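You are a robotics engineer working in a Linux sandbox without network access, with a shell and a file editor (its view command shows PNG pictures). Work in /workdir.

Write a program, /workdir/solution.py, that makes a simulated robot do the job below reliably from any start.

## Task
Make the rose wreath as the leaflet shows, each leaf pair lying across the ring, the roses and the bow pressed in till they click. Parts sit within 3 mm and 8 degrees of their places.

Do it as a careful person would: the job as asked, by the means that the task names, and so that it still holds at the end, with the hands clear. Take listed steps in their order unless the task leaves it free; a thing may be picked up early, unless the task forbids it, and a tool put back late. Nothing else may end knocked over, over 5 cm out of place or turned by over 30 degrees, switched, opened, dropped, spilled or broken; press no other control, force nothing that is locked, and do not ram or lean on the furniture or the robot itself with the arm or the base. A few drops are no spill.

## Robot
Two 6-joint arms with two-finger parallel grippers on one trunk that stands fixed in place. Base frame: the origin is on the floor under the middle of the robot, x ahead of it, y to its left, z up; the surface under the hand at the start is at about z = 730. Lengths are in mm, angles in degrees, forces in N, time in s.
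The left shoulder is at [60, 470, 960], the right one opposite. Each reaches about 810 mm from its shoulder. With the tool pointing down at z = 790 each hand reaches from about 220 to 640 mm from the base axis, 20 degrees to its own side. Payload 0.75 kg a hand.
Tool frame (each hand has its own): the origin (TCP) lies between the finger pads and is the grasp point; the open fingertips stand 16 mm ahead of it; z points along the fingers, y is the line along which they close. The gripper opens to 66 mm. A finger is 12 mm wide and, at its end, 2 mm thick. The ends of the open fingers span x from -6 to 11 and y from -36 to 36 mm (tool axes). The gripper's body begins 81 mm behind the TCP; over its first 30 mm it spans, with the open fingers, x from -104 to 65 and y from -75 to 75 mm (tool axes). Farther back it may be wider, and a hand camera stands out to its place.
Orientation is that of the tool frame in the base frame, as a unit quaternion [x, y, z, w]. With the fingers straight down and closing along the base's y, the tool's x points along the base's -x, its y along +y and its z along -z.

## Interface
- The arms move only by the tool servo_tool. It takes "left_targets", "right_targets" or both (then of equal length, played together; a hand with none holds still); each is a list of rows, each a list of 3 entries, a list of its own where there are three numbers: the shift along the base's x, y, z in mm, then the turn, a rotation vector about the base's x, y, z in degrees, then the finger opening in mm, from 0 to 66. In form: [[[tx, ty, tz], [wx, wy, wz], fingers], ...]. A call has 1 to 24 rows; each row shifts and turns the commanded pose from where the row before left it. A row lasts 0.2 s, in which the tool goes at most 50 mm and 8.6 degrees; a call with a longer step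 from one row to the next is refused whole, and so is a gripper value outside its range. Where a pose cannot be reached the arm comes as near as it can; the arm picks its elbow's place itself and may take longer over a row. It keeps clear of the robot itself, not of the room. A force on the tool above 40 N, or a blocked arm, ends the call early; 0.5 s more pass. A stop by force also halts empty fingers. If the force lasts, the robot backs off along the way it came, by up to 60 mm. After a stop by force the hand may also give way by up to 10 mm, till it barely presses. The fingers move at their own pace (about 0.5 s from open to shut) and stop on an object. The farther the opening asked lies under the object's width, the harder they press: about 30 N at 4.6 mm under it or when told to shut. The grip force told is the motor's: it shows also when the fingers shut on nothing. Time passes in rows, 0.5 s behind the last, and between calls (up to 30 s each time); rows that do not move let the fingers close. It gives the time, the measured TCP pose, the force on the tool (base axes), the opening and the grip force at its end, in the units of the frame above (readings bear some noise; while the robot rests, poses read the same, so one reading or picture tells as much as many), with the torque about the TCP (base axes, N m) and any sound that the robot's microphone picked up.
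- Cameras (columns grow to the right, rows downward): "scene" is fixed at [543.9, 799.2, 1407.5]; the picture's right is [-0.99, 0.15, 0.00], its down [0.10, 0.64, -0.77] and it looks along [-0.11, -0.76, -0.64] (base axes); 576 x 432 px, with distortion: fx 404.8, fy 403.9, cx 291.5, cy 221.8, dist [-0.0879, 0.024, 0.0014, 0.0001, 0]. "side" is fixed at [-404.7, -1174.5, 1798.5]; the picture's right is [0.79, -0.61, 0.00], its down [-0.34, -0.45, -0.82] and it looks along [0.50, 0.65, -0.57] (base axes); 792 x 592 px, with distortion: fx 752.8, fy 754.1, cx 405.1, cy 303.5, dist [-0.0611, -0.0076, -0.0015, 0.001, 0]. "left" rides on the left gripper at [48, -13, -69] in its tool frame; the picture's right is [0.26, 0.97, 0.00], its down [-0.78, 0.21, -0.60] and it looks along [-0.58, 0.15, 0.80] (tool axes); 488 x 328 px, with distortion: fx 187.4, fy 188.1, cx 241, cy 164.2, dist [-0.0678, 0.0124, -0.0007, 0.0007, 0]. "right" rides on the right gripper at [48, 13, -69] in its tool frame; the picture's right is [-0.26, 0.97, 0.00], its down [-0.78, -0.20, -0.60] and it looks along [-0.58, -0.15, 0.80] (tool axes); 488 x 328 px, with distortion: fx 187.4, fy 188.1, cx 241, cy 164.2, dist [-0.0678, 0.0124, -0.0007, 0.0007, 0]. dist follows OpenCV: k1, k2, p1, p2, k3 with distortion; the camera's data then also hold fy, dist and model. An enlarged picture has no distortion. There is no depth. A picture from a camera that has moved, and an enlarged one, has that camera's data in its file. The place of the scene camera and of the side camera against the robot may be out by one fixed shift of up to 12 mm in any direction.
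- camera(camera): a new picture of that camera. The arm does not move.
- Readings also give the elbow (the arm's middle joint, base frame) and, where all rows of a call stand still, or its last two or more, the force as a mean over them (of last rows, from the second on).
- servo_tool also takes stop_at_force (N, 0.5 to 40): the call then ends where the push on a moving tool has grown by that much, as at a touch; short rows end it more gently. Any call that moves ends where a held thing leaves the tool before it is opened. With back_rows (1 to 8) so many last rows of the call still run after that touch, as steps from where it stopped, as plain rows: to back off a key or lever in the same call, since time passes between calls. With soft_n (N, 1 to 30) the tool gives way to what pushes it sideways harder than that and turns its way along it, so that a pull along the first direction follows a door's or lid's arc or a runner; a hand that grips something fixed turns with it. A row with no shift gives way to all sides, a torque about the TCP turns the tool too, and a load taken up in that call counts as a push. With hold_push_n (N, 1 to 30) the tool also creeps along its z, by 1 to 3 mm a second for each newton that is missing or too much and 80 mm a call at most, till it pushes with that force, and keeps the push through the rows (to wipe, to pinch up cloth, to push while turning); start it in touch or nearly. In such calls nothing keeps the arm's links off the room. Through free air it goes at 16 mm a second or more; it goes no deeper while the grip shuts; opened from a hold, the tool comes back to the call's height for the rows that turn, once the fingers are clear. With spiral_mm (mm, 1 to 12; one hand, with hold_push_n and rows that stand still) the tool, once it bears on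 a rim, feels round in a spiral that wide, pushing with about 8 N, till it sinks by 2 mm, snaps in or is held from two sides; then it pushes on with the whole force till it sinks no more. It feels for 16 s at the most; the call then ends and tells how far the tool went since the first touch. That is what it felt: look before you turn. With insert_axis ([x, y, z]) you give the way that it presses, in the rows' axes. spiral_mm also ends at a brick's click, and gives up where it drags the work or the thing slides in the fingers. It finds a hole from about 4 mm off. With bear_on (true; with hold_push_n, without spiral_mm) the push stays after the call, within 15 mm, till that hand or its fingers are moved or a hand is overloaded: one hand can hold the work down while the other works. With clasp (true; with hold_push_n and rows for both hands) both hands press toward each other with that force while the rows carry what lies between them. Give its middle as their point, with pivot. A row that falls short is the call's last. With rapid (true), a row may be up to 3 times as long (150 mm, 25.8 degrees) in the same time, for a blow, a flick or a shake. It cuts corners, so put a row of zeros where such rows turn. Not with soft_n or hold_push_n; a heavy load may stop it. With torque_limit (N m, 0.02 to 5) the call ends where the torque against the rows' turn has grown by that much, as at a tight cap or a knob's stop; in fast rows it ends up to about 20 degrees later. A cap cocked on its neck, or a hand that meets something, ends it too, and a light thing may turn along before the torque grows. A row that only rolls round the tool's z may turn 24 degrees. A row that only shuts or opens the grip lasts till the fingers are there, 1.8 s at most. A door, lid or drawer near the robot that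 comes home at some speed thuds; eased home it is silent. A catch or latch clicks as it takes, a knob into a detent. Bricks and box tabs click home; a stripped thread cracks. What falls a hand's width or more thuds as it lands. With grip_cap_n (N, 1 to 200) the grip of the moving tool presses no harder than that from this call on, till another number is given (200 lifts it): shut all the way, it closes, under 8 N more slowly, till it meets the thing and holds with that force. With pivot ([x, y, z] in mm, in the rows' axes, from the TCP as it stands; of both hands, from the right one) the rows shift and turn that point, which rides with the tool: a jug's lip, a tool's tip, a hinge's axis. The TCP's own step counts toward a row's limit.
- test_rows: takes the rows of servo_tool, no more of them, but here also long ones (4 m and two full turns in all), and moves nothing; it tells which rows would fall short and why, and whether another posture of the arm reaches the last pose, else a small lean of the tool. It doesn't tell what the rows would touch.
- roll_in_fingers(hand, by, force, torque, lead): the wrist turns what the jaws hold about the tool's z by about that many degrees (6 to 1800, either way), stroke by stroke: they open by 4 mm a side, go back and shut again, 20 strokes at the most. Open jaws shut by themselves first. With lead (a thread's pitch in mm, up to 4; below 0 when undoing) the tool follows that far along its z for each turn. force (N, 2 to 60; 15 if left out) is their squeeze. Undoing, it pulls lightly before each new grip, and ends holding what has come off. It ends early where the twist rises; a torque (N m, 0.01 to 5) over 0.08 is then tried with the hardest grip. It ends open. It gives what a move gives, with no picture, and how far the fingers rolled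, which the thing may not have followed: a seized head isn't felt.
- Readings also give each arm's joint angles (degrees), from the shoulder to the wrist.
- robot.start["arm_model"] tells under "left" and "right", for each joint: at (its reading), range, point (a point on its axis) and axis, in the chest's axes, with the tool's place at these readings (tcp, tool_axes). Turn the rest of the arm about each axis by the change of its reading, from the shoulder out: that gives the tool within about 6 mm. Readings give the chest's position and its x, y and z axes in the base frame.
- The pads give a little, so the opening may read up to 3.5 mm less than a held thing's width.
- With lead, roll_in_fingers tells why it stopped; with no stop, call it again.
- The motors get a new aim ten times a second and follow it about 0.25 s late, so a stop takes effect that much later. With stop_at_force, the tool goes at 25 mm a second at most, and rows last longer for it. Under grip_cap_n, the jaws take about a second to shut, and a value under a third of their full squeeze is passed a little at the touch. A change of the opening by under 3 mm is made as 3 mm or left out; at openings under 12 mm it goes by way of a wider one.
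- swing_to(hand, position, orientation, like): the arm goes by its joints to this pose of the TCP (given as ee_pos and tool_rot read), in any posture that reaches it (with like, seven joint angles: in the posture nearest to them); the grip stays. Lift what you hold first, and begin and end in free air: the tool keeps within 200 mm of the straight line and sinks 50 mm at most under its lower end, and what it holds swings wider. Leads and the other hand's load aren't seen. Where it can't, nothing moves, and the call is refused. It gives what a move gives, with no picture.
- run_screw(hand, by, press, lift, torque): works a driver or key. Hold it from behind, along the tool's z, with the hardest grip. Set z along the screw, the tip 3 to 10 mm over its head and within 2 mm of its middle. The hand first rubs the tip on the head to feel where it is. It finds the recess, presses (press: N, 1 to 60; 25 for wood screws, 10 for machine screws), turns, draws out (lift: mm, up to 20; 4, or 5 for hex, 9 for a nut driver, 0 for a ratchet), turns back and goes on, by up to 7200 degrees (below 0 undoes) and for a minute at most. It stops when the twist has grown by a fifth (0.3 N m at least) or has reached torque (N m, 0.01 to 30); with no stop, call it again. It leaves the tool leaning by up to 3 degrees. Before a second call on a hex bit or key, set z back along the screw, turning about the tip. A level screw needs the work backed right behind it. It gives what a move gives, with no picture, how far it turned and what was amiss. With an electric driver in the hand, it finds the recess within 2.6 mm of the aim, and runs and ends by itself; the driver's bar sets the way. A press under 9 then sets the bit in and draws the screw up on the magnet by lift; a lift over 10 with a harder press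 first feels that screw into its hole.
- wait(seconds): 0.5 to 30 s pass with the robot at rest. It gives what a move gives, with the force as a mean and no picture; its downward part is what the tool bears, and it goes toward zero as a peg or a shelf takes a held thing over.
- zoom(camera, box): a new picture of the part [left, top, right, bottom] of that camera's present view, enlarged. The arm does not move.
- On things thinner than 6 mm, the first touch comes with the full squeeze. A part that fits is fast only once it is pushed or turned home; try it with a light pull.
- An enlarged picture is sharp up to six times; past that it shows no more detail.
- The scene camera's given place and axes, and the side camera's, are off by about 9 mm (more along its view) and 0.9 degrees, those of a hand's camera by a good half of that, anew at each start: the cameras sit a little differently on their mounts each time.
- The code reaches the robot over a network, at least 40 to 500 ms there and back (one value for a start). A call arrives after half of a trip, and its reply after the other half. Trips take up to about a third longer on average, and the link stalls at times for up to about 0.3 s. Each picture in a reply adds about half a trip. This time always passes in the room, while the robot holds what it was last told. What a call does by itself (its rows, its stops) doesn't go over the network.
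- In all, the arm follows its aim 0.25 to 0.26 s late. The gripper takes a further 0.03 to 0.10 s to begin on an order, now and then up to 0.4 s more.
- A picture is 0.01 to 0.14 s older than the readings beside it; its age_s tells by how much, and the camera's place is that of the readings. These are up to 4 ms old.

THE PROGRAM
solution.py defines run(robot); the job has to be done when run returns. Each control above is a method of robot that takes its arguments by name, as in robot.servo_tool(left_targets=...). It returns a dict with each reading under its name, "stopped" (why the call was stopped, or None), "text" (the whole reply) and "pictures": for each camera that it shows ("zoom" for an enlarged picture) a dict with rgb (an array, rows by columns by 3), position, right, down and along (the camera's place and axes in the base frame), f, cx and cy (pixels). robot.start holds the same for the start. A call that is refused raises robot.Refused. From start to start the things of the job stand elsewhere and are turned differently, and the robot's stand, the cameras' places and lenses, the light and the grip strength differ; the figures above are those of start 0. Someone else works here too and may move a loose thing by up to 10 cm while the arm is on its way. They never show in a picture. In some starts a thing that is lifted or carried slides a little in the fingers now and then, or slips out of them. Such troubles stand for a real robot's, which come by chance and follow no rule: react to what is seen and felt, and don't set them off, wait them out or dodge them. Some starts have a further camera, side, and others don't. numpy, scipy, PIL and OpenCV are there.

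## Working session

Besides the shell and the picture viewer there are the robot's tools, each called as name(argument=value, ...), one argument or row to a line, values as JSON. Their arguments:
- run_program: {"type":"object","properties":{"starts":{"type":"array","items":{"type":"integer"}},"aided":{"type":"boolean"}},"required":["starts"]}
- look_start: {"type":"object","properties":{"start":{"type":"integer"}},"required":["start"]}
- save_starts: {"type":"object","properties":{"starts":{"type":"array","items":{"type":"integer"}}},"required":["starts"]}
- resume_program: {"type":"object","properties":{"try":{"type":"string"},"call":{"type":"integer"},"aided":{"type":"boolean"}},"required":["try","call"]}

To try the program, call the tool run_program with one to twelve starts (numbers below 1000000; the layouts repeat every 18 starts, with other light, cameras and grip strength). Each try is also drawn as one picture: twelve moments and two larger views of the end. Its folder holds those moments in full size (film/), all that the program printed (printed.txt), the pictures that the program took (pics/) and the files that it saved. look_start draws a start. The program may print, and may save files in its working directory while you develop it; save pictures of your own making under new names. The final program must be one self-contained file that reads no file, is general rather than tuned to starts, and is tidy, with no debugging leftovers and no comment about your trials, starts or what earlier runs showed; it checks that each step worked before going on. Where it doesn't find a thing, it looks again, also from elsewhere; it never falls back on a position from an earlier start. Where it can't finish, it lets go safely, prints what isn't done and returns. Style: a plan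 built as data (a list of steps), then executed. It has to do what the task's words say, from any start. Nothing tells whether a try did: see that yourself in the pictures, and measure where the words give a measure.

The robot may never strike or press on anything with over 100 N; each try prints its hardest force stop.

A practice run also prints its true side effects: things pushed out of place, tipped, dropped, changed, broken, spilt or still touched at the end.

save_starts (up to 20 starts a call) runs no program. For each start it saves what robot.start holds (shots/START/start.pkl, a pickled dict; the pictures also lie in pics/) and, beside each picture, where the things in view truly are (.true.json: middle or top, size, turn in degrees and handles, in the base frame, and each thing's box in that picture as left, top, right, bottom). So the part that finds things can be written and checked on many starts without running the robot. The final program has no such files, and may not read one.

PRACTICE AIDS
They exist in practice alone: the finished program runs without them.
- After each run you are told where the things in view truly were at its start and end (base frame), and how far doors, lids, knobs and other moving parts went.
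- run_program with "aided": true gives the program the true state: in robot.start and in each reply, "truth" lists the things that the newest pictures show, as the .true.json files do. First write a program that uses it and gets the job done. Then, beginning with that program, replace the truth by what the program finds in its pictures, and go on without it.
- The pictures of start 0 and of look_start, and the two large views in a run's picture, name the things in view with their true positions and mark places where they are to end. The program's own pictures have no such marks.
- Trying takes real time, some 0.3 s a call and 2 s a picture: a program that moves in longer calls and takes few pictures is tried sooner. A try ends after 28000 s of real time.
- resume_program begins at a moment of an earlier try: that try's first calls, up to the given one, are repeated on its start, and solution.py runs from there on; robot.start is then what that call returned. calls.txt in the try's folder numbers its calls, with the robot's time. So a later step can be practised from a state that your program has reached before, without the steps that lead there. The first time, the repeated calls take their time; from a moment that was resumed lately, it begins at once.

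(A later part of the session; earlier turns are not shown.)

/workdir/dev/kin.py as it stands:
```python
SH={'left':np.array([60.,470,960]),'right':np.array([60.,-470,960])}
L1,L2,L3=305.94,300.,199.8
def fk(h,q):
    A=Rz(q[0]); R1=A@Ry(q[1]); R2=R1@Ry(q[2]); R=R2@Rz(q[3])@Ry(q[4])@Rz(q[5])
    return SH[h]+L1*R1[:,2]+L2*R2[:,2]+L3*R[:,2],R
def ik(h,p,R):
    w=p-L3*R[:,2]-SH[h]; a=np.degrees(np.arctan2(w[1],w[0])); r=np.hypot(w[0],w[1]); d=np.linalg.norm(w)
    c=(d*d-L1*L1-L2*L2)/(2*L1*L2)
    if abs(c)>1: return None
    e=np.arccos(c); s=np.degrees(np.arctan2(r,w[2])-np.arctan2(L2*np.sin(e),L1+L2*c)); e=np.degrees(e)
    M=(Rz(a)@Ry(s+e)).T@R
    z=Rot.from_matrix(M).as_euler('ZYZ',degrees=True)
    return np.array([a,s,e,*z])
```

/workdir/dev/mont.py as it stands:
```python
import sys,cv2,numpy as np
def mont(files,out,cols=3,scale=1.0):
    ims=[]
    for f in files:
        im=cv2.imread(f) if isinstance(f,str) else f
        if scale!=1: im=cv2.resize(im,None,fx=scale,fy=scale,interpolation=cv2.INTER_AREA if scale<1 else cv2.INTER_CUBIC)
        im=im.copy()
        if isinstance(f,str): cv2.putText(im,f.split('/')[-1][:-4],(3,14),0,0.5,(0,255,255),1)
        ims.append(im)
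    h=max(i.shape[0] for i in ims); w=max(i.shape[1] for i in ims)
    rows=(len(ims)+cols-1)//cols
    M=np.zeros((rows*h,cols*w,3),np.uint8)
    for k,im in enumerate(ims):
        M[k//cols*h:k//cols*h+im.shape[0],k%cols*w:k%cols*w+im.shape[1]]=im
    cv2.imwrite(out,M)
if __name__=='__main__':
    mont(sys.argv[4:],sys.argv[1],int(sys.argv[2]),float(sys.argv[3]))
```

View /workdir/tmp/a.png

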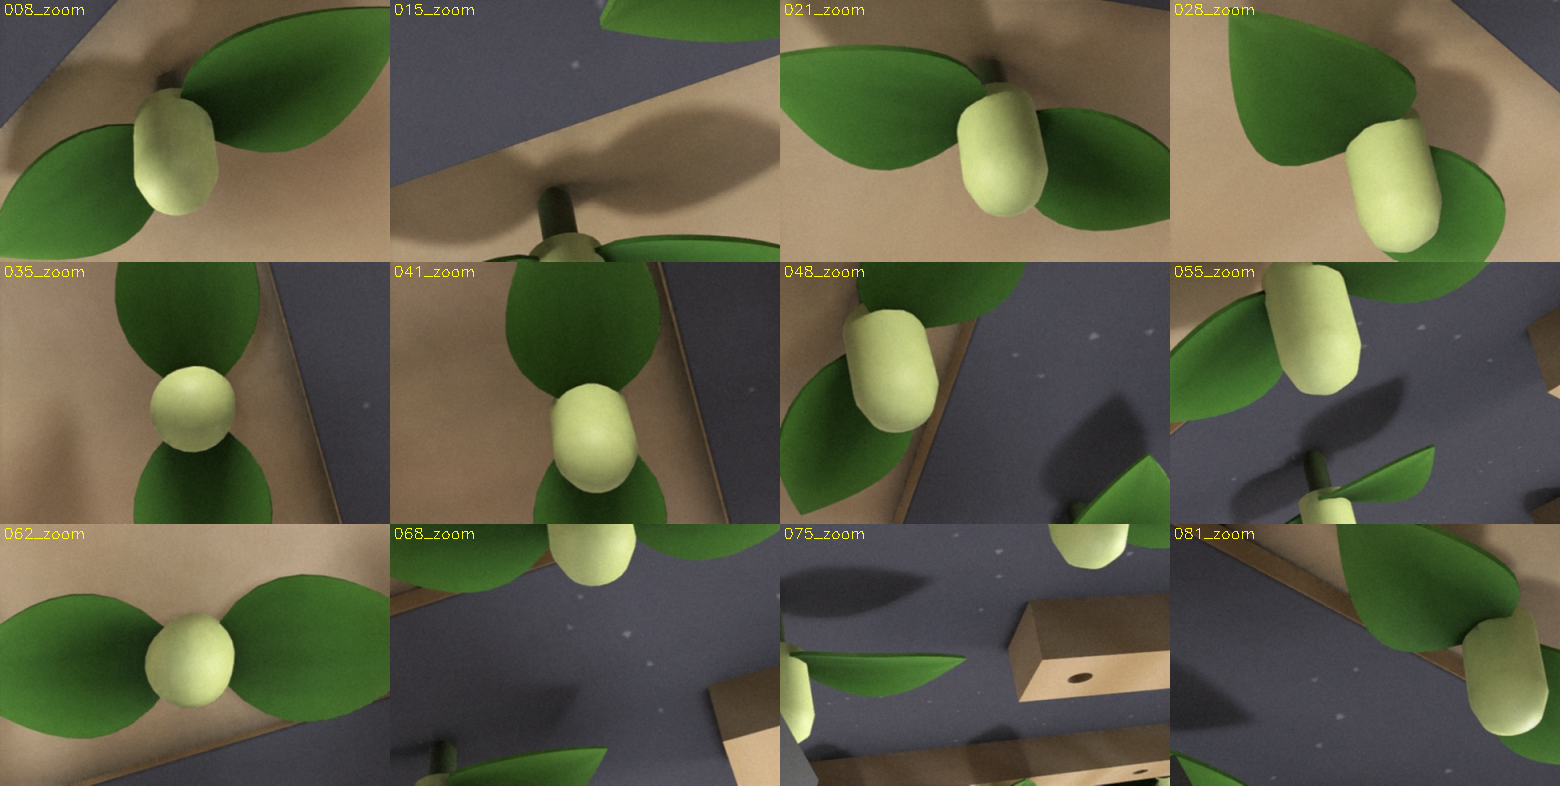

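View /workdir/tmp/b.png

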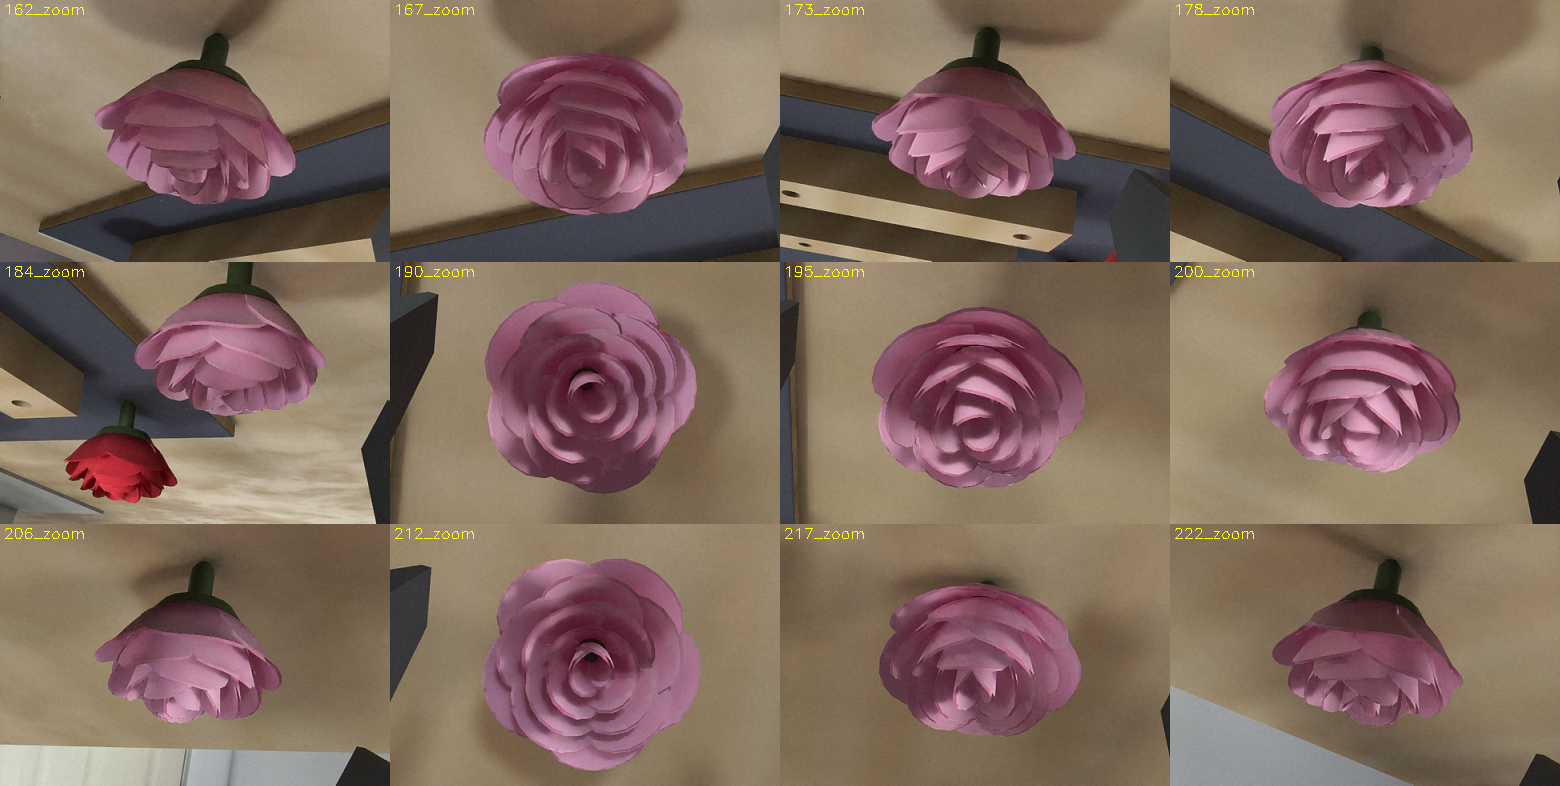

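View /workdir/tmp/c.png

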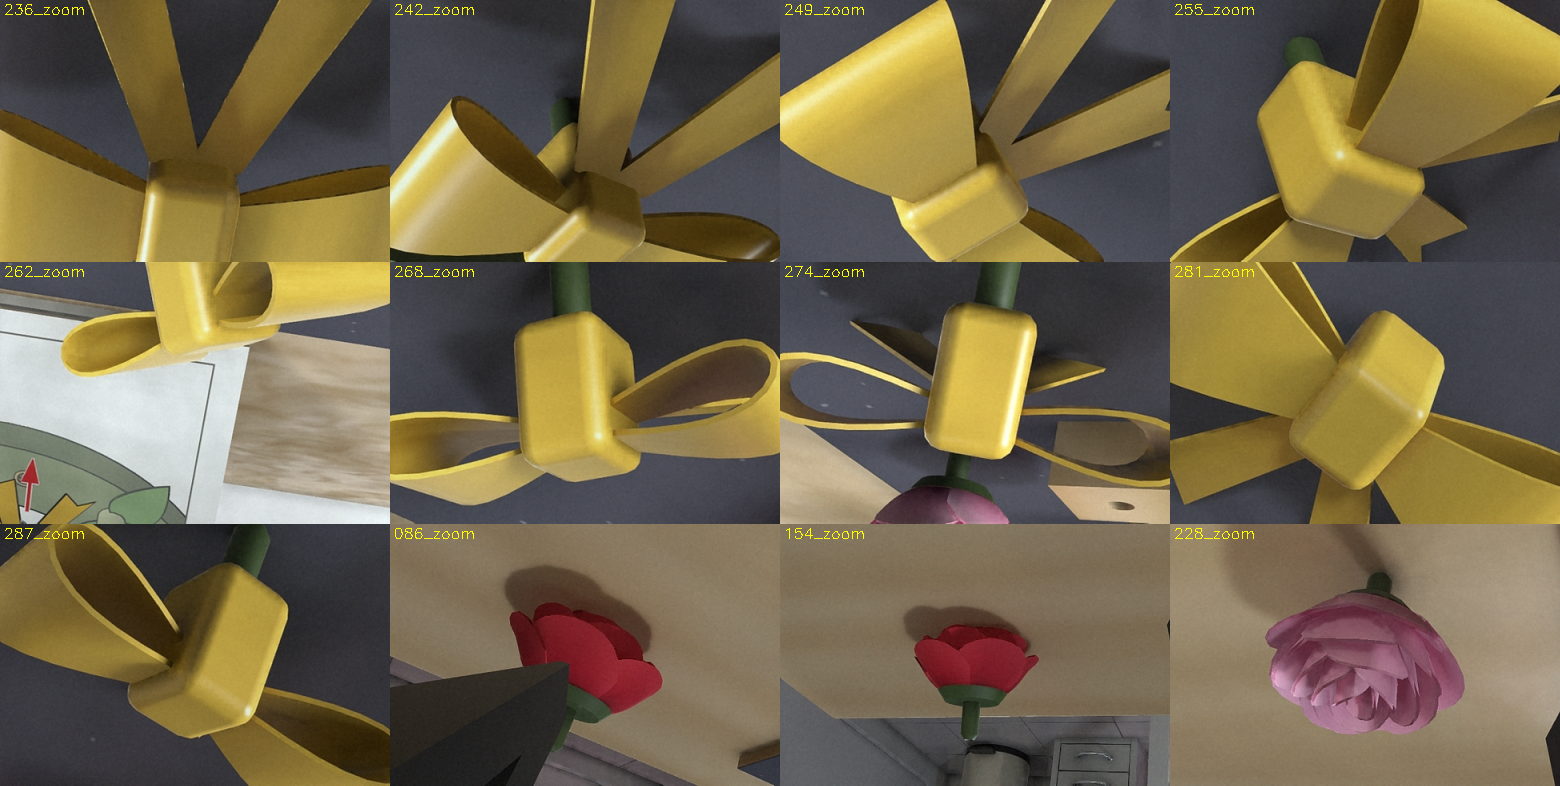

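```bash
cd /workdir && P=runs/007_start0/pics && ls $P/*.png | xargs -n1 basename | tail -90 | tr '\n' ' ' ; python dev/mont.py tmp/a.png 3 1.0 $P/{090_right,091_zoom,094_right,095_zoom,098_right,099_zoom}.png
```

```text
087_left.png 088_zoom.png 090_right.png 091_zoom.png 094_right.png 095_zoom.png 098_right.png 099_zoom.png 103_right.png 104_zoom.png 107_right.png 108_zoom.png 111_right.png 112_zoom.png 114_right.png 115_zoom.png 117_right.png 118_zoom.png 121_right.png 122_zoom.png 124_right.png 125_zoom.png 127_right.png 128_zoom.png 131_right.png 132_zoom.png 134_right.png 135_zoom.png 137_right.png 138_zoom.png 141_right.png 142_zoom.png 144_right.png 145_zoom.png 149_right.png 150_zoom.png 152_right.png 153_zoom.png 155_right.png 156_zoom.png 159_right.png 160_zoom.png 162_right.png 163_zoom.png 166_right.png 167_zoom.png 170_left.png 171_zoom.png 174_left.png 175_zoom.png 177_left.png 178_zoom.png 180_left.png 181_zoom.png 184_left.png 185_zoom.png 187_left.png 188_zoom.png 190_left.png 191_zoom.png 193_left.png 194_zoom.png 198_left.png 199_zoom.png 201_left.png 202_zoom.png 204_left.png 205_zoom.png 208_left.png 209_zoom.png 213_left.png 214_zoom.png 216_left.png 217_zoom.png 219_left.png 220_zoom.png 222_left.png 223_zoom.png 226_left.png 227_zoom.png 229_left.png 230_zoom.png 232_left.png 233_zoom.png 237_left.png 238_zoom.png 241_left.png 242_zoom.png 244_left.png 245_zoom.png 
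```

View /workdir/tmp/a.png

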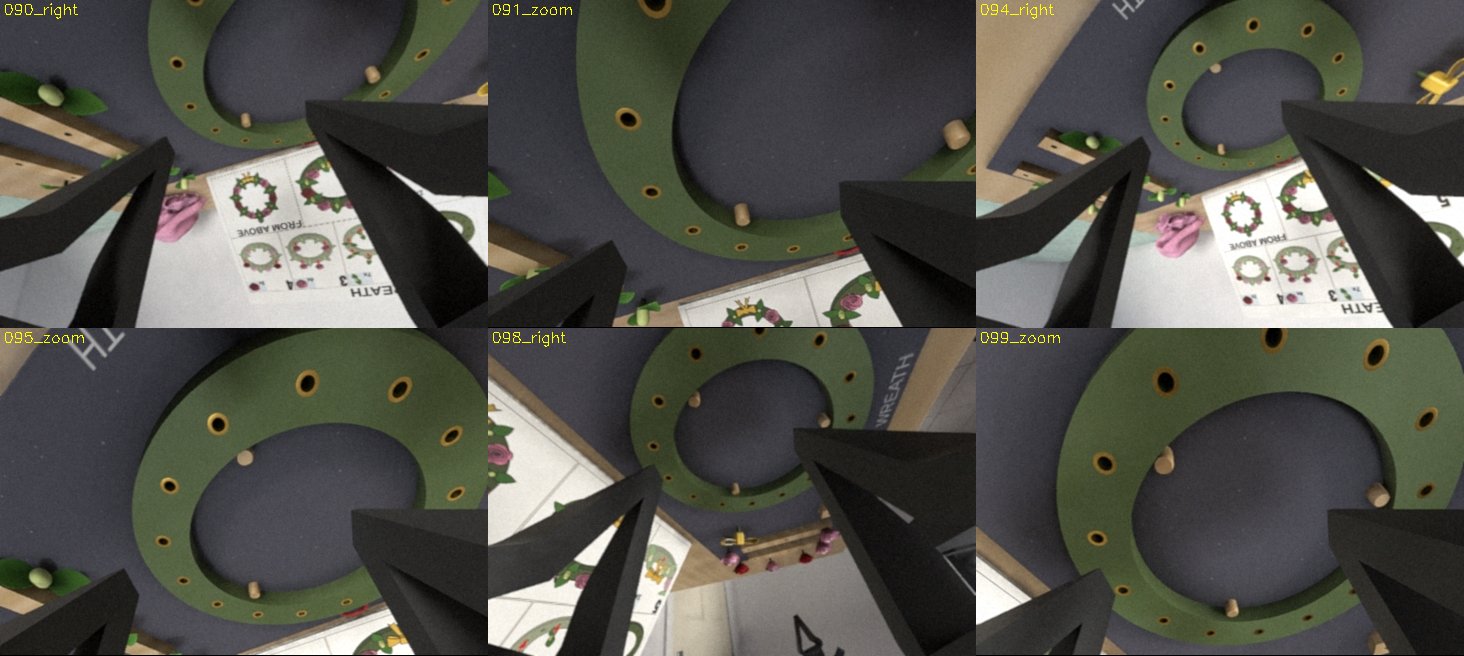

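```bash
cd /workdir && cat > dev/ringfit.py <<'EOF'
import numpy as np, cv2, pickle, sys
from scipy.spatial.transform import Rotation as Rot
from scipy.optimize import least_squares
exec(open('/workdir/dev/xbase.py').read()); exec(open('/workdir/dev/kin.py').read())
def camR(p): return np.array([p['right'],p['down'],p['along']],float).T
def eyelets(rgb):
    im=cv2.GaussianBlur(rgb.astype(np.float32),(0,0),0.7)
    r,g,b=im[...,0],im[...,1],im[...,2]
    green=((g>r*1.04)&(g>b*1.15)&(g>25)).astype(np.uint8)
    n,lab,st,cen=cv2.connectedComponentsWithStats(1-green,connectivity=4)
    out=[]
    for i in range(1,n):
        x,y,w,h,a=st[i]
        if a<8 or a>6000 or x==0 or y==0 or x+w==rgb.shape[1] or y+h==rgb.shape[0]: continue
        m=lab[y:y+h,x:x+w]==i
        d=(r-g)[y:y+h,x:x+w][m]
        if np.percentile(d,75)<6: continue
        cs,_=cv2.findContours(m.astype(np.uint8),cv2.RETR_EXTERNAL,cv2.CHAIN_APPROX_NONE)
        mm=np.zeros(m.shape,np.uint8); cv2.drawContours(mm,cs,-1,1,-1)
        ys,xs=np.nonzero(mm); C=np.cov(xs,ys)+np.eye(2)/12
        if len(xs)<0.9*4*np.pi*np.sqrt(np.linalg.det(C)): continue
        out.append((x+xs.mean(),y+ys.mean(),2*np.sqrt(np.linalg.eigvalsh(C)[1])))
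    return np.array(out).reshape(-1,3)
if __name__=='__main__':
  res={}
  for s in (0,4,13):
    st,log=pickle.load(open(f'/workdir/runs/007_start{s}/log.pkl','rb'))
    ring=[t for t in st['truth'] if t['name']=='wreath ring'][0]['centre']; print(ring)
    c=np.array([ring[0]-13.5,ring[1],752.]); a=np.arange(14)*2*np.pi/14
    H=c+96*np.c_[np.cos(a),np.sin(a),0*a]
    for i,(name,k,r,last,dt) in enumerate(log):
        if name!='zoom' or k['box']!=[100,0,380,188]: continue
        h=k['camera']; p=r['pictures']['zoom']; E=eyelets(p['rgb'])
        if len(E)<5: continue
        R=camR(p); t=np.array(p['position'])
        d=np.c_[(E[:,0]-p['cx'])/p['f'],(E[:,1]-p['cy'])/p['f'],np.ones(len(E))]@R.T
        W=t+d*((752-t[2])/d[:,2])[:,None]
        best=None
        for e in W:
            for j in range(14):
                sh=H[j]-e
                if np.linalg.norm(sh)>40: continue
                D=np.linalg.norm((W+sh)[:,None]-H[None],axis=2); sc=np.minimum(D.min(1),15).sum()+0.1*np.linalg.norm(sh)
                if best is None or sc<best[0]: best=(sc,D.argmin(1),D.min(1)<15)
        if best is None: continue
        _,idx,ok=best
        if ok.sum()<6: continue
        def f(x):
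            Q=(H[idx[ok]]-t-x[:3])@(Rot.from_rotvec(x[3:]).as_matrix()@R)
            return (Q[:,:2]/Q[:,2:]*p['f']+[p['cx'],p['cy']]-E[ok,:2]).ravel()
        o=least_squares(f,np.zeros(6),loss='soft_l1',f_scale=0.5)
        dist=((H[idx[ok]]-t-o.x[:3])@R[:,2])
        print(s,i,h,ok.sum(),'dt',o.x[:3].round(1),'dR',np.degrees(o.x[3:]).round(1),'rms %.2f'%np.sqrt((o.fun**2).mean()),'eyelet r %.2f'%np.median(E[ok,2]*dist/p['f']))
        res.setdefault((s,h),[]).append(dict(i=i,H=H[idx[ok]],uv=E[ok,:2],pic=p,last=last,x=o.x))
  pickle.dump(res,open('/workdir/tmp/ringobs.pkl','wb'))
EOF
python dev/ringfit.py
```

```text
[483.0, 0.0, 744.0]
0 82 right 6 dt [26.5 -9.4 -9. ] dR [-0.2  2.6 -3.1] rms 0.11 eyelet r 6.21
0 86 right 10 dt [ 4.6  8.9 -7.2] dR [ 0.9  2.5 -2.5] rms 0.15 eyelet r 6.44
0 97 right 6 dt [ 11.1   8.3 -10.8] dR [ 0.3  2.6 -2.5] rms 0.13 eyelet r 6.27
0 103 right 7 dt [13.9  7.5 -9.1] dR [ 0.5  2.8 -2.9] rms 0.11 eyelet r 6.27
0 106 right 7 dt [ 3.7  5.8 -7.2] dR [ 0.4  2.6 -2.1] rms 0.12 eyelet r 6.03
0 109 right 8 dt [ 12.6   6.6 -10.1] dR [ 0.4  2.8 -2.3] rms 0.06 eyelet r 6.27
0 112 right 6 dt [12.3  6.  -8.9] dR [ 0.2  2.5 -2.6] rms 0.03 eyelet r 6.55
0 121 right 8 dt [ 10.3   7.9 -11.5] dR [ 0.2  2.7 -2.5] rms 0.10 eyelet r 6.20
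0 150 left 9 dt [ -3.   -5.2 -10. ] dR [ 1.8 -4.4 -4.4] rms 0.09 eyelet r 6.14
0 153 left 9 dt [ -2.9  -7.5 -13.5] dR [ 1.2 -4.3 -4.6] rms 0.09 eyelet r 5.56
0 156 left 6 dt [17.1 -3.  27.1] dR [-0.3  5.1 -4.6] rms 2.19 eyelet r 5.72
0 159 left 7 dt [ -6.4  -8.3 -10.1] dR [ 1.7 -4.2 -4.4] rms 0.04 eyelet r 5.80
0 162 left 8 dt [19.3  2.7 34.3] dR [-5.8  5.9 -3.6] rms 6.96 eyelet r 5.48
0 165 left 7 dt [ -6.1  -6.6 -12.2] dR [ 1.7 -4.6 -4.9] rms 0.08 eyelet r 5.78
0 171 left 7 dt [ 11.9   2.  -25.5] dR [-7.1 -0.3 -3.3] rms 4.84 eyelet r 5.13
0 175 left 7 dt [ -8.6 -10.   11.3] dR [-0.3  2.6 -3.5] rms 5.52 eyelet r 5.49
0 178 left 10 dt [ -4.7  -6.7 -10.3] dR [ 1.7 -4.3 -4.6] rms 0.08 eyelet r 5.86
0 189 left 7 dt [-3.9 -5.2 -7.3] dR [ 1.5 -4.  -4.3] rms 0.10 eyelet r 6.62
0 192 left 6 dt [-2.7 -5.7 -7.3] dR [ 2.2 -4.2 -4.5] rms 0.04 eyelet r 5.52
[533.0, 100.0, 744.0]
[483.0, 0.0, 744.0]
13 79 right 6 dt [ 4.5 -6.7 -2.9] dR [-2.9  1.3  2.9] rms 0.06 eyelet r 6.08
13 82 right 8 dt [ 5.1 -7.9 -2.6] dR [-2.2  1.9  3.8] rms 0.09 eyelet r 6.27
13 86 right 12 dt [ 6.  -1.5 -3.4] dR [1.2 0.1 4.7] rms 0.10 eyelet r 6.40
13 90 right 6 dt [ 5.3 -7.9 -2.5] dR [-1.3  0.5  4.1] rms 0.10 eyelet r 6.23
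13 94 right 6 dt [ 7.8 -1.4 -1.8] dR [0.9 1.7 4.8] rms 0.11 eyelet r 6.91
13 97 right 9 dt [ 7.4 -3.2 -3.4] dR [0.7 1.3 4.7] rms 0.08 eyelet r 6.35
13 100 right 11 dt [ 7.8 -6.2 -4.6] dR [-1.1  0.2  4. ] rms 0.10 eyelet r 6.49
13 103 right 11 dt [ 5.  -3.8 -4.4] dR [-0.2  0.2  4.4] rms 0.08 eyelet r 6.45
13 106 right 6 dt [ 8.6 -1.8 -2.2] dR [1.3 0.7 5. ] rms 0.13 eyelet r 6.09
13 109 right 9 dt [ 5.7 -5.7 -4.4] dR [0.4 0.6 4.8] rms 0.07 eyelet r 6.41
13 112 right 6 dt [ 6.7 -5.3 -1.3] dR [0.8 1.3 4.7] rms 0.12 eyelet r 6.67
13 115 right 7 dt [ 3.3 -5.9 -3.5] dR [-1.5  0.7  4. ] rms 0.07 eyelet r 6.08
13 118 right 9 dt [ 7.3 -5.5 -3.7] dR [-1.9 -0.4  3.3] rms 0.09 eyelet r 6.22
13 121 right 10 dt [ 9.5 -2.9 -3.8] dR [0.7 1.4 4.8] rms 0.09 eyelet r 6.40
13 150 left 8 dt [ -0.2 -25.4 -12. ] dR [-0.6 -0.2  3.7] rms 0.06 eyelet r 6.04
13 153 left 9 dt [ 20.9 -12.1 -11.4] dR [-1.9 -1.2  3.7] rms 0.07 eyelet r 5.95
13 156 left 10 dt [  3.9 -29.5  -5.4] dR [-1.4  0.8  2.8] rms 0.09 eyelet r 5.73
13 159 left 6 dt [ 17.3 -12.  -11. ] dR [-1.1 -1.3  3.9] rms 0.05 eyelet r 5.69
13 162 left 12 dt [ 15.9 -21.6  -4.6] dR [-3.  -0.2  2.5] rms 0.08 eyelet r 5.93
13 165 left 10 dt [ 14.5 -18.8  -9.5] dR [-1.9 -0.9  3.4] rms 0.13 eyelet r 6.34
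13 171 left 11 dt [  0.2 -28.7  -5.5] dR [-1.   0.8  2.9] rms 0.12 eyelet r 5.81
13 175 left 8 dt [ 16.1 -20.7   0. ] dR [-3.7  0.2  1.9] rms 0.07 eyelet r 5.71
13 178 left 7 dt [  9.8 -22.4 -12.8] dR [-1.  -0.8  3.8] rms 0.08 eyelet r 5.92
13 181 left 6 dt [  2.7 -24.7 -10.8] dR [-0.8 -0.4  3.7] rms 0.07 eyelet r 5.78
13 192 left 9 dt [ -7.3 -27.   -9.9] dR [0.1 0.  3.6] rms 0.09 eyelet r 5.85
```

```bash
cd /workdir && P=runs/007_start4/pics && Q=runs/007_start13/pics && python dev/mont.py tmp/a.png 3 1.0 $(ls $P/*zoom.png | sed -n '21,23p') $(ls $P/*zoom.png | sed -n '44,46p') $(ls $Q/*zoom.png | sed -n '22,22p;45,46p')
```

```text
(no output)
```

View /workdir/tmp/a.png

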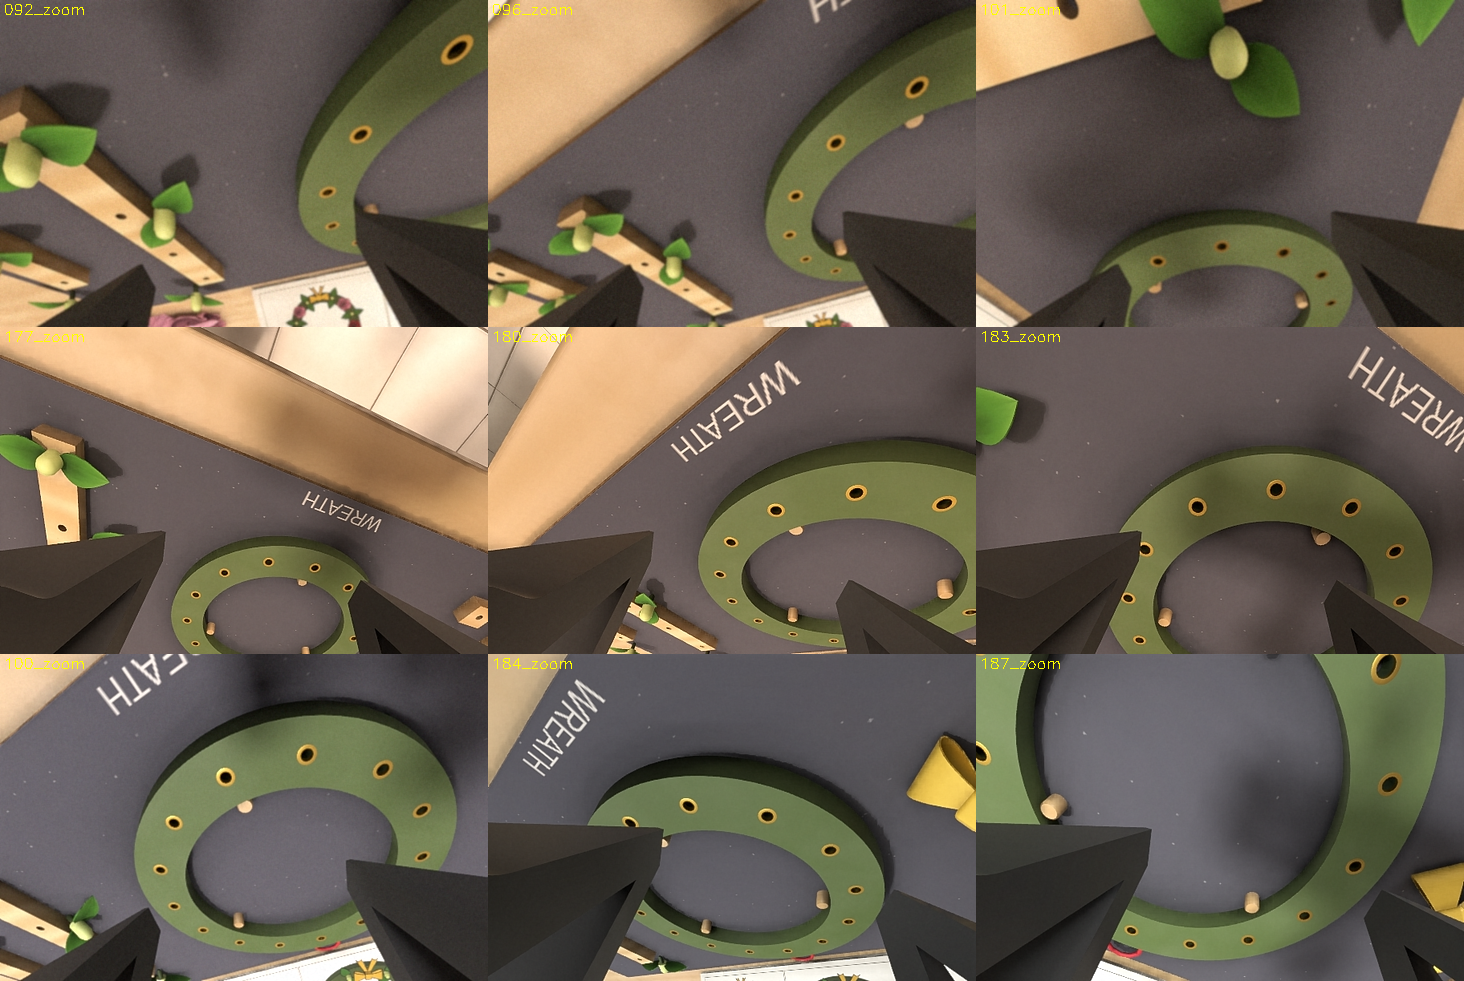

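```bash
cd /workdir && cat > dev/ringfit.py <<'EOF'
import numpy as np, cv2, pickle, sys
from scipy.spatial.transform import Rotation as Rot
from scipy.optimize import least_squares
exec(open('/workdir/dev/xbase.py').read()); exec(open('/workdir/dev/kin.py').read())
def camR(p): return np.array([p['right'],p['down'],p['along']],float).T
def boardcol(ims):
    px=np.concatenate([cv2.GaussianBlur(i,(0,0),1.5)[:110:3,::3].reshape(-1,3) for i in ims]).astype(float)+1
    px=px[(px.mean(1)>45)&(px.mean(1)<150)]
    c=np.log(px[:,[0,2]]/px[:,[1]]); k=c[:,1]>-0.15
    c=c[k]; m=np.median(c,0)
    for _ in range(10): m=c[np.linalg.norm(c-m,axis=1)<0.06].mean(0)
    return m
def eyelets(rgb,wb):
    im=cv2.GaussianBlur(rgb.astype(np.float32),(0,0),0.7)*np.exp([-wb[0],0,-wb[1]+0.15]).astype(np.float32)
    r,g,b=im[...,0],im[...,1],im[...,2]
    green=((g>r*1.04)&(g>b*1.1)&(g>25)).astype(np.uint8)
    n,lab,st,cen=cv2.connectedComponentsWithStats(1-green,connectivity=4)
    out=[]
    for i in range(1,n):
        x,y,w,h,a=st[i]
        if a<8 or a>6000 or x==0 or y==0 or x+w==rgb.shape[1] or y+h==rgb.shape[0]: continue
        m=lab[y:y+h,x:x+w]==i
        d=(r-g)[y:y+h,x:x+w][m]
        if np.percentile(d,75)<4: continue
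        cs,_=cv2.findContours(m.astype(np.uint8),cv2.RETR_EXTERNAL,cv2.CHAIN_APPROX_NONE)
        mm=np.zeros(m.shape,np.uint8); cv2.drawContours(mm,cs,-1,1,-1)
        ys,xs=np.nonzero(mm); C=np.cov(xs,ys)+np.eye(2)/12
        if len(xs)<0.9*4*np.pi*np.sqrt(np.linalg.det(C)): continue
        out.append((x+xs.mean(),y+ys.mean(),2*np.sqrt(np.linalg.eigvalsh(C)[1])))
    return np.array(out).reshape(-1,3)
if __name__=='__main__':
  res={}
  for s in (0,4,13):
   st,log=pickle.load(open(f'/workdir/runs/007_start{s}/log.pkl','rb'))
   ring=[t for t in st['truth'] if t['name']=='wreath ring'][0]['centre']
   c=np.array([ring[0]-13.5,ring[1],752.]); a=np.arange(14)*2*np.pi/14
   H=c+96*np.c_[np.cos(a),np.sin(a),0*a]
   for h in ('right','left'):
    L=[(i,l) for i,l in enumerate(log) if l[0]=='zoom' and l[1]['box']==[100,0,380,188] and l[1]['camera']==h]
    wb=boardcol([l[2]['pictures']['zoom']['rgb'] for i,l in L]); print(s,h,'wb',wb.round(3))
    for i,(name,k,r,last,dt) in L:
        p=r['pictures']['zoom']; E=eyelets(p['rgb'],wb)
        if len(E)<5: continue
        R=camR(p); t=np.array(p['position'])
        d=np.c_[(E[:,0]-p['cx'])/p['f'],(E[:,1]-p['cy'])/p['f'],np.ones(len(E))]@R.T
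        W=t+d*((752-t[2])/d[:,2])[:,None]
        cands=[]
        for e in W:
            for j in range(14):
                sh=H[j]-e
                if np.linalg.norm(sh)>45: continue
                D=np.linalg.norm((W+sh)[:,None]-H[None],axis=2); idx=D.argmin(1); ok=D.min(1)<20
                if ok.sum()<5: continue
                def f(x):
                    Q=(H[idx[ok]]-t-x[:3])@(Rot.from_rotvec(x[3:]).as_matrix()@R)
                    return (Q[:,:2]/Q[:,2:]*p['f']+[p['cx'],p['cy']]-E[ok,:2]).ravel()
                o=least_squares(f,np.zeros(6),loss='soft_l1',f_scale=0.5)
                good=np.hypot(*o.fun.reshape(-1,2).T)<1
                if np.degrees(np.linalg.norm(o.x[3:]))<11 and good.sum()>=5: cands.append((-good.sum(),len(cands),o,idx[ok][good],E[ok][good]))
        if not cands: continue
        _,_,o,idx,E=min(cands)
        res.setdefault((s,h),[]).append(dict(i=i,H=H[idx],uv=E[:,:2],pic=p,last=last,x=o.x,c=c,prev=log[i-3][3]))
    print(len(res[s,h]))
  pickle.dump(res,open('/workdir/tmp/ringobs.pkl','wb'))
EOF
python dev/ringfit.py
cat > dev/calfit.py <<'EOF'
import numpy as np, pickle
from scipy.spatial.transform import Rotation as Rot
from scipy.optimize import least_squares
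exec(open('/workdir/dev/xbase.py').read()); exec(open('/workdir/dev/kin.py').read())
def camR(p): return np.array([p['right'],p['down'],p['along']],float).T
res=pickle.load(open('/workdir/tmp/ringobs.pkl','rb'))
np.set_printoptions(suppress=True,linewidth=200,precision=2)
for (s,h),obs in res.items():
    for o in obs:
        p=np.array(o['last'][h+'_ee_pos']); R=Rot.from_quat(o['last'][h+'_tool_rot']).as_matrix()
        o['q']=ik(h,p,R); o['tc']=R.T@(np.array(o['pic']['position'])-p); o['Rc']=R.T@camR(o['pic'])
    print(s,h,len(obs),'tc',np.mean([o['tc'] for o in obs],0),np.std([o['tc'] for o in obs],0))
    def cam(x,o):
        p,R=fk(h,o['q']+x[:6]); return p+R@(o['tc']+x[6:9])+x[12:15],R@Rot.from_rotvec(x[9:12],degrees=True).as_matrix()@o['Rc']
    def f(x):
        r=[]
        for o in obs:
            t,R=cam(x,o); Q=(o['H']-t)@R; p=o['pic']
            r.append(((Q[:,:2]/Q[:,2:]*p['f']+[p['cx'],p['cy']]-o['uv'])*Q[:,2:]/p['f']).ravel())
        return np.concatenate(r+[x[:6]/3*.3,x[6:9]/6*.3,x[9:12]*.3,x[12:15]*.3])
    o=least_squares(f,np.zeros(15)); x=o.x
    print('  dq',x[:6],'dtc',x[6:9],'dRc',x[9:12],'base',x[12:],'rms mm',np.sqrt((o.fun[:-15]**2).mean()).round(2))
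    for ob in obs:
        t,R=cam(x,ob); tt=np.array(ob['pic']['position'])+ob['x'][:3]; RR=Rot.from_rotvec(ob['x'][3:]).as_matrix()@camR(ob['pic'])
        if s==13: print('     q',ob['q'].round(0),'dt',(tt-t).round(1),'dR',Rot.from_matrix(RR@R.T).as_rotvec(degrees=True).round(2))
EOF
python dev/calfit.py
```

```text
0 right wb [0.014 0.1  ]
14
0 left wb [-0.042  0.143]
13
4 right wb [ 0.126 -0.028]
10
4 left wb [ 0.139 -0.026]
16
13 right wb [0.052 0.062]
13
13 left wb [0.028 0.06 ]
14
0 right 14 tc [ 48.33  12.79 -69.72] [0.36 0.48 0.34]
  dq [-0.85  0.06  0.23  2.25  1.88  0.96] dtc [-9.2   0.44  8.03] dRc [ 0.2  -0.19  0.35] base [11.53  3.04 -1.93] rms mm 0.74
0 left 13 tc [ 47.64 -13.23 -70.98] [0.36 0.41 0.32]
  dq [-1.11 -0.1   0.93  3.57 -2.14  2.2 ] dtc [ 2.77 -2.57  6.5 ] dRc [-0.22 -0.24  0.23] base [-1.34 -4.95  3.34] rms mm 0.7
4 right 10 tc [ 47.37  12.24 -69.29] [0.3  0.41 0.24]
  dq [ 0.08  0.43 -0.06 -0.61  1.65 -1.67] dtc [ 0.17 -1.52  9.09] dRc [-0.23 -0.52  0.02] base [8.21 8.03 2.65] rms mm 0.61
4 left 16 tc [ 46.95 -12.7  -70.29] [0.33 0.54 0.39]
  dq [ 1.13  0.55 -0.14 -2.84  1.59  0.91] dtc [ 0.01 -3.55  1.14] dRc [-0.19 -0.37  0.23] base [ 6.27 -0.25  2.06] rms mm 1.01
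13 right 13 tc [ 47.65  11.96 -69.59] [0.59 0.47 0.4 ]
  dq [-0.31  0.2  -0.23  1.07  1.55 -6.76] dtc [0.11 0.84 0.64] dRc [-0.1  -0.51  1.66] base [ 5.19  2.6  -1.09] rms mm 0.82
     q [ 64.  53.  64. -37.  58.  90.] dt [ 0.3 -1.3  0.3] dR [0.56 0.34 0.17]
     q [ 67.  60.  42. -25.  77.  90.] dt [ 2.5 -3.3  0.2] dR [0.67 0.31 0.22]
     q [ 39.  59.  46.  15.  67. -56.] dt [-1.7 -1.1 -0.9] dR [ 0.53 -0.38  0.  ]
     q [ 57.  54.  55. -11.  55.  37.] dt [ 0.2 -3.3  0.5] dR [0.53 0.06 0.15]
     q [ 46.  52.  51.   3.  75. -21.] dt [ 0.1 -0.7 -1.8] dR [ 0.46 -0.11  0.07]
     q [57. 38. 74. -8. 50. 24.] dt [ 1.7 -1.9 -2.2] dR [ 0.49 -0.03  0.07]
     q [44. 44. 64.  3. 56. -7.] dt [-1.3 -0.8 -2.3] dR [ 0.45 -0.22  0.03]
     q [ 45.  68.  30.  13.  78. -65.] dt [ 0.3 -2.4  0.3] dR [ 0.49 -0.33  0.1 ]
     q [ 46.  53.  45.   4.  72. -12.] dt [-1.3 -2.4 -2.5] dR [ 0.5  -0.26  0.06]
     q [ 48.  61.  41.   2.  76. -13.] dt [-1.  -3.7 -0.4] dR [ 1.15 -0.37  0.13]
     q [ 54.  50.  62. -15.  56.  48.] dt [-2.4 -1.1 -2.2] dR [ 0.27 -0.61  0.3 ]
     q [ 53.  40.  86. -19.  27.  34.] dt [ 0.3 -0.6 -0.2] dR [0.5  0.04 0.12]
     q [ 48.  48.  54.   3.  76. -30.] dt [ 1.5 -1.5 -2.5] dR [ 0.59 -0.14  0.15]
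13 left 14 tc [ 46.75 -12.99 -70.65] [0.4  0.84 0.63]
  dq [-0.45  0.23 -0.37  1.24 -0.55 -1.04] dtc [-15.52 -10.02  14.76] dRc [ 0.14  0.05 -3.67] base [-2.61 -2.74  0.37] rms mm 0.73
     q [-46.  45.  62.  -5.  59.  13.] dt [ 0.   1.9 -1.8] dR [-0.35 -0.1  -0.09]
     q [-66.  47.  53.  14.  75. -74.] dt [ 3.8  2.3 -1.5] dR [-0.39  0.17  0.01]
     q [-46.  29. 105. -16.  18.  22.] dt [ 1.8 -0.5 -0.9] dR [-0.28 -0.08 -0.03]
     q [-52.  62.  39.   8.  75. -64.] dt [0.3 0.7 1.2] dR [-0.39  0.17  0.1 ]
     q [-63.  35.  87.  35.  43. -73.] dt [ 0.8  0.3 -1. ] dR [-0.36  0.12 -0.03]
     q [-56.  47.  60.  15.  60. -50.] dt [-0.3  1.7 -1.2] dR [-0.31  0.04 -0.04]
     q [-31.  56.  47. -20.  78.  86.] dt [-1.2 -0.5 -2.6] dR [-0.39 -0.4   0.03]
     q [-38.  36.  92. -25.  26.  38.] dt [-0.8  0.  -1. ] dR [-0.21 -0.16 -0.04]
     q [ -72.   42.   89.   54.   42. -100.] dt [1.9 1.4 0.4] dR [-0.42  0.23 -0.09]
     q [-50.  48.  58.   4.  64. -24.] dt [ 0.1  0.9 -1.1] dR [-0.29 -0.02 -0.07]
     q [-47.  54.  56.  -1.  58.  -0.] dt [-0.5  1.8  0.4] dR [-0.4  -0.04 -0.09]
     q [-25.  51.  69. -45.  62. 102.] dt [ 0.4  0.3 -1.3] dR [-0.17 -0.25 -0.02]
     q [-46.  62.  41.  -2.  75.   9.] dt [0.2 0.7 0.9] dR [-0.27 -0.02 -0.05]
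     q [-37.  46.  68. -15.  54.  44.] dt [-1.2 -0.2 -0.6] dR [-0.15 -0.28  0.01]
```

```bash
cd /workdir && P=runs/007_start0/pics && python dev/mont.py tmp/a.png 3 1.0 $P/{010,015,021,026,032,043,053,055,019}_zoom.png && python dev/mont.py tmp/b.png 3 1.0 $P/{064,069,073,079,083,088}_zoom.png $P/{063_right,072_right,078_left}.png
```

```text
[ WARN:0@0.031] global loadsave.cpp:275 findDecoder imread_('runs/007_start0/pics/032_zoom.png'): can't open/read file: check file path/integrity
Traceback (most recent call last):
  File "/workdir/dev/mont.py", line 17, in <module>
    mont(sys.argv[4:],sys.argv[1],int(sys.argv[2]),float(sys.argv[3]))
    ~~~~^^^^^^^^^^^^^^^^^^^^^^^^^^^^^^^^^^^^^^^^^^^^^^^^^^^^^^^^^^^^^^
  File "/workdir/dev/mont.py", line 7, in mont
    im=im.copy()
       ^^^^^^^
AttributeError: 'NoneType' object has no attribute 'copy'
```

View /workdir/tmp/a.png

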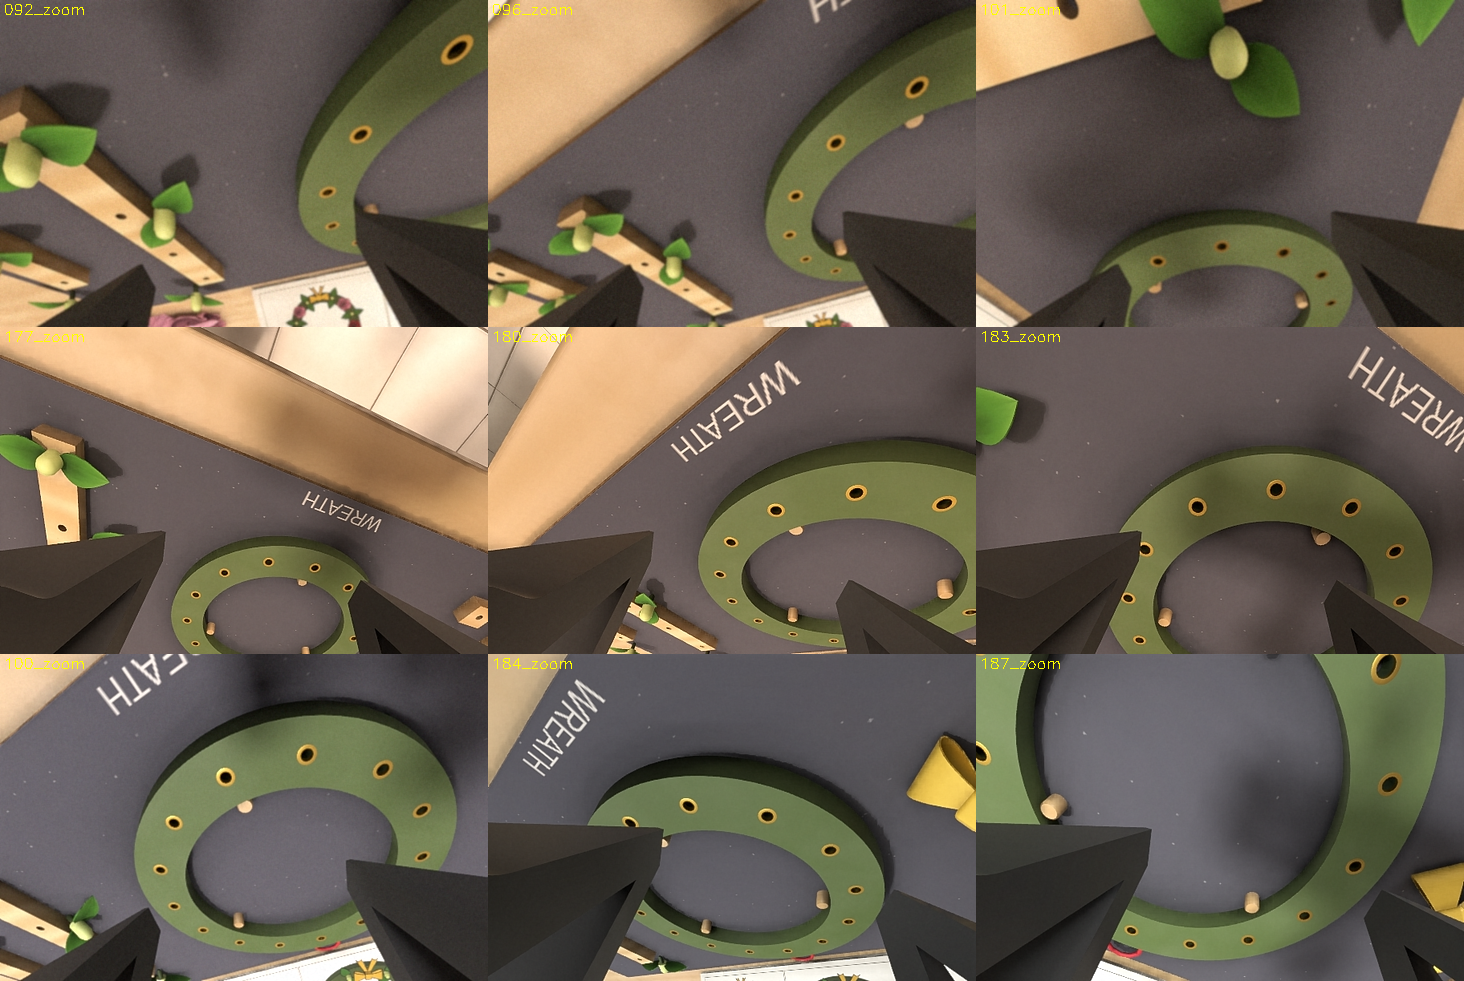

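View /workdir/tmp/b.png

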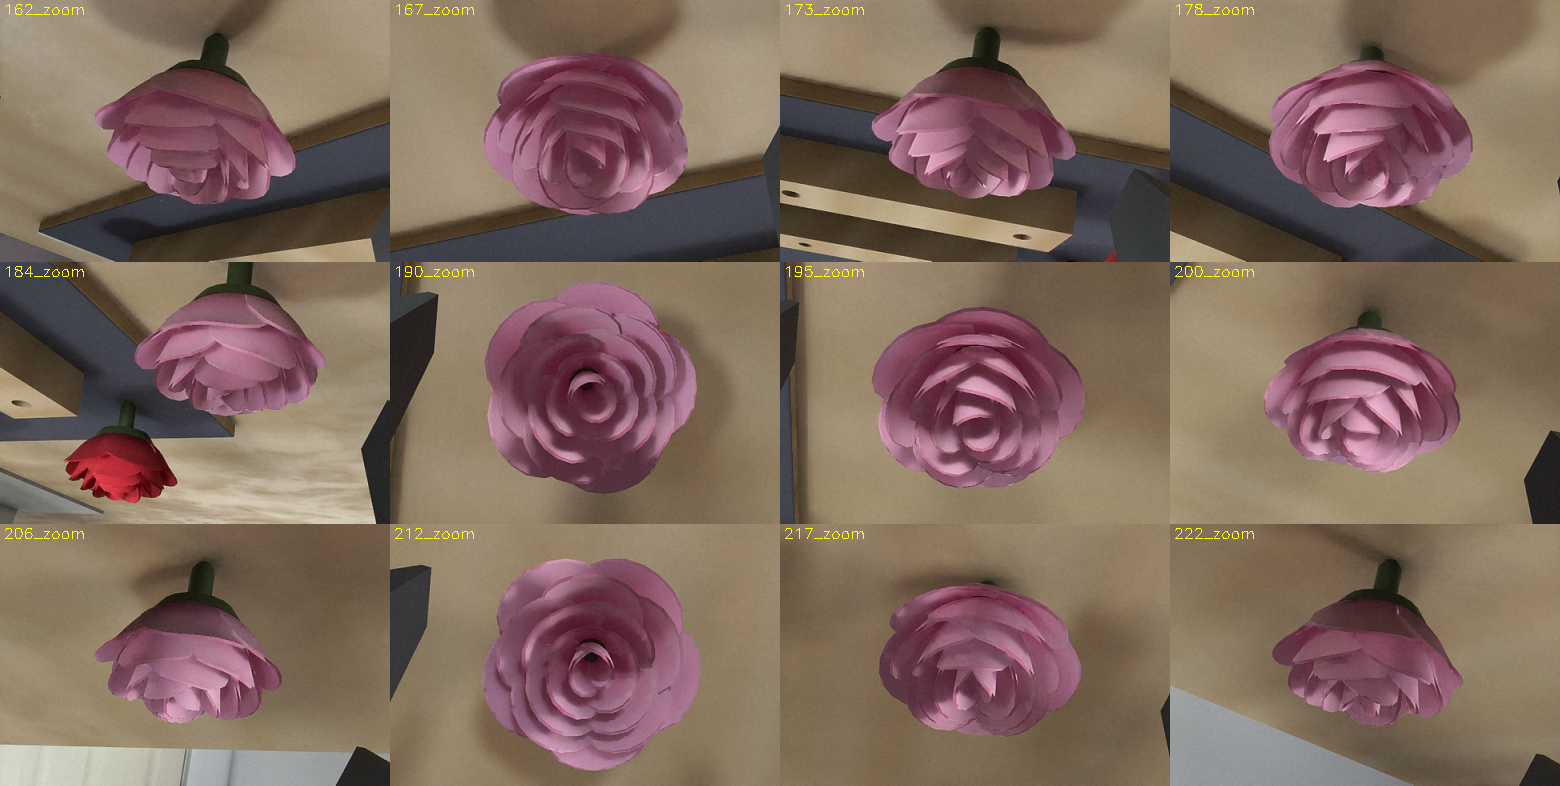

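```bash
cd /workdir && P=runs/007_start0/pics && python dev/mont.py tmp/f1.png 3 1.0 $P/{010,015,021,026,033,044,053,055,019}_zoom.png && python dev/mont.py tmp/f2.png 3 1.0 $P/{064,069,073,079,083,088}_zoom.png $P/{063_right,072_right,078_left}.png && echo ok
```

```text
ok
```

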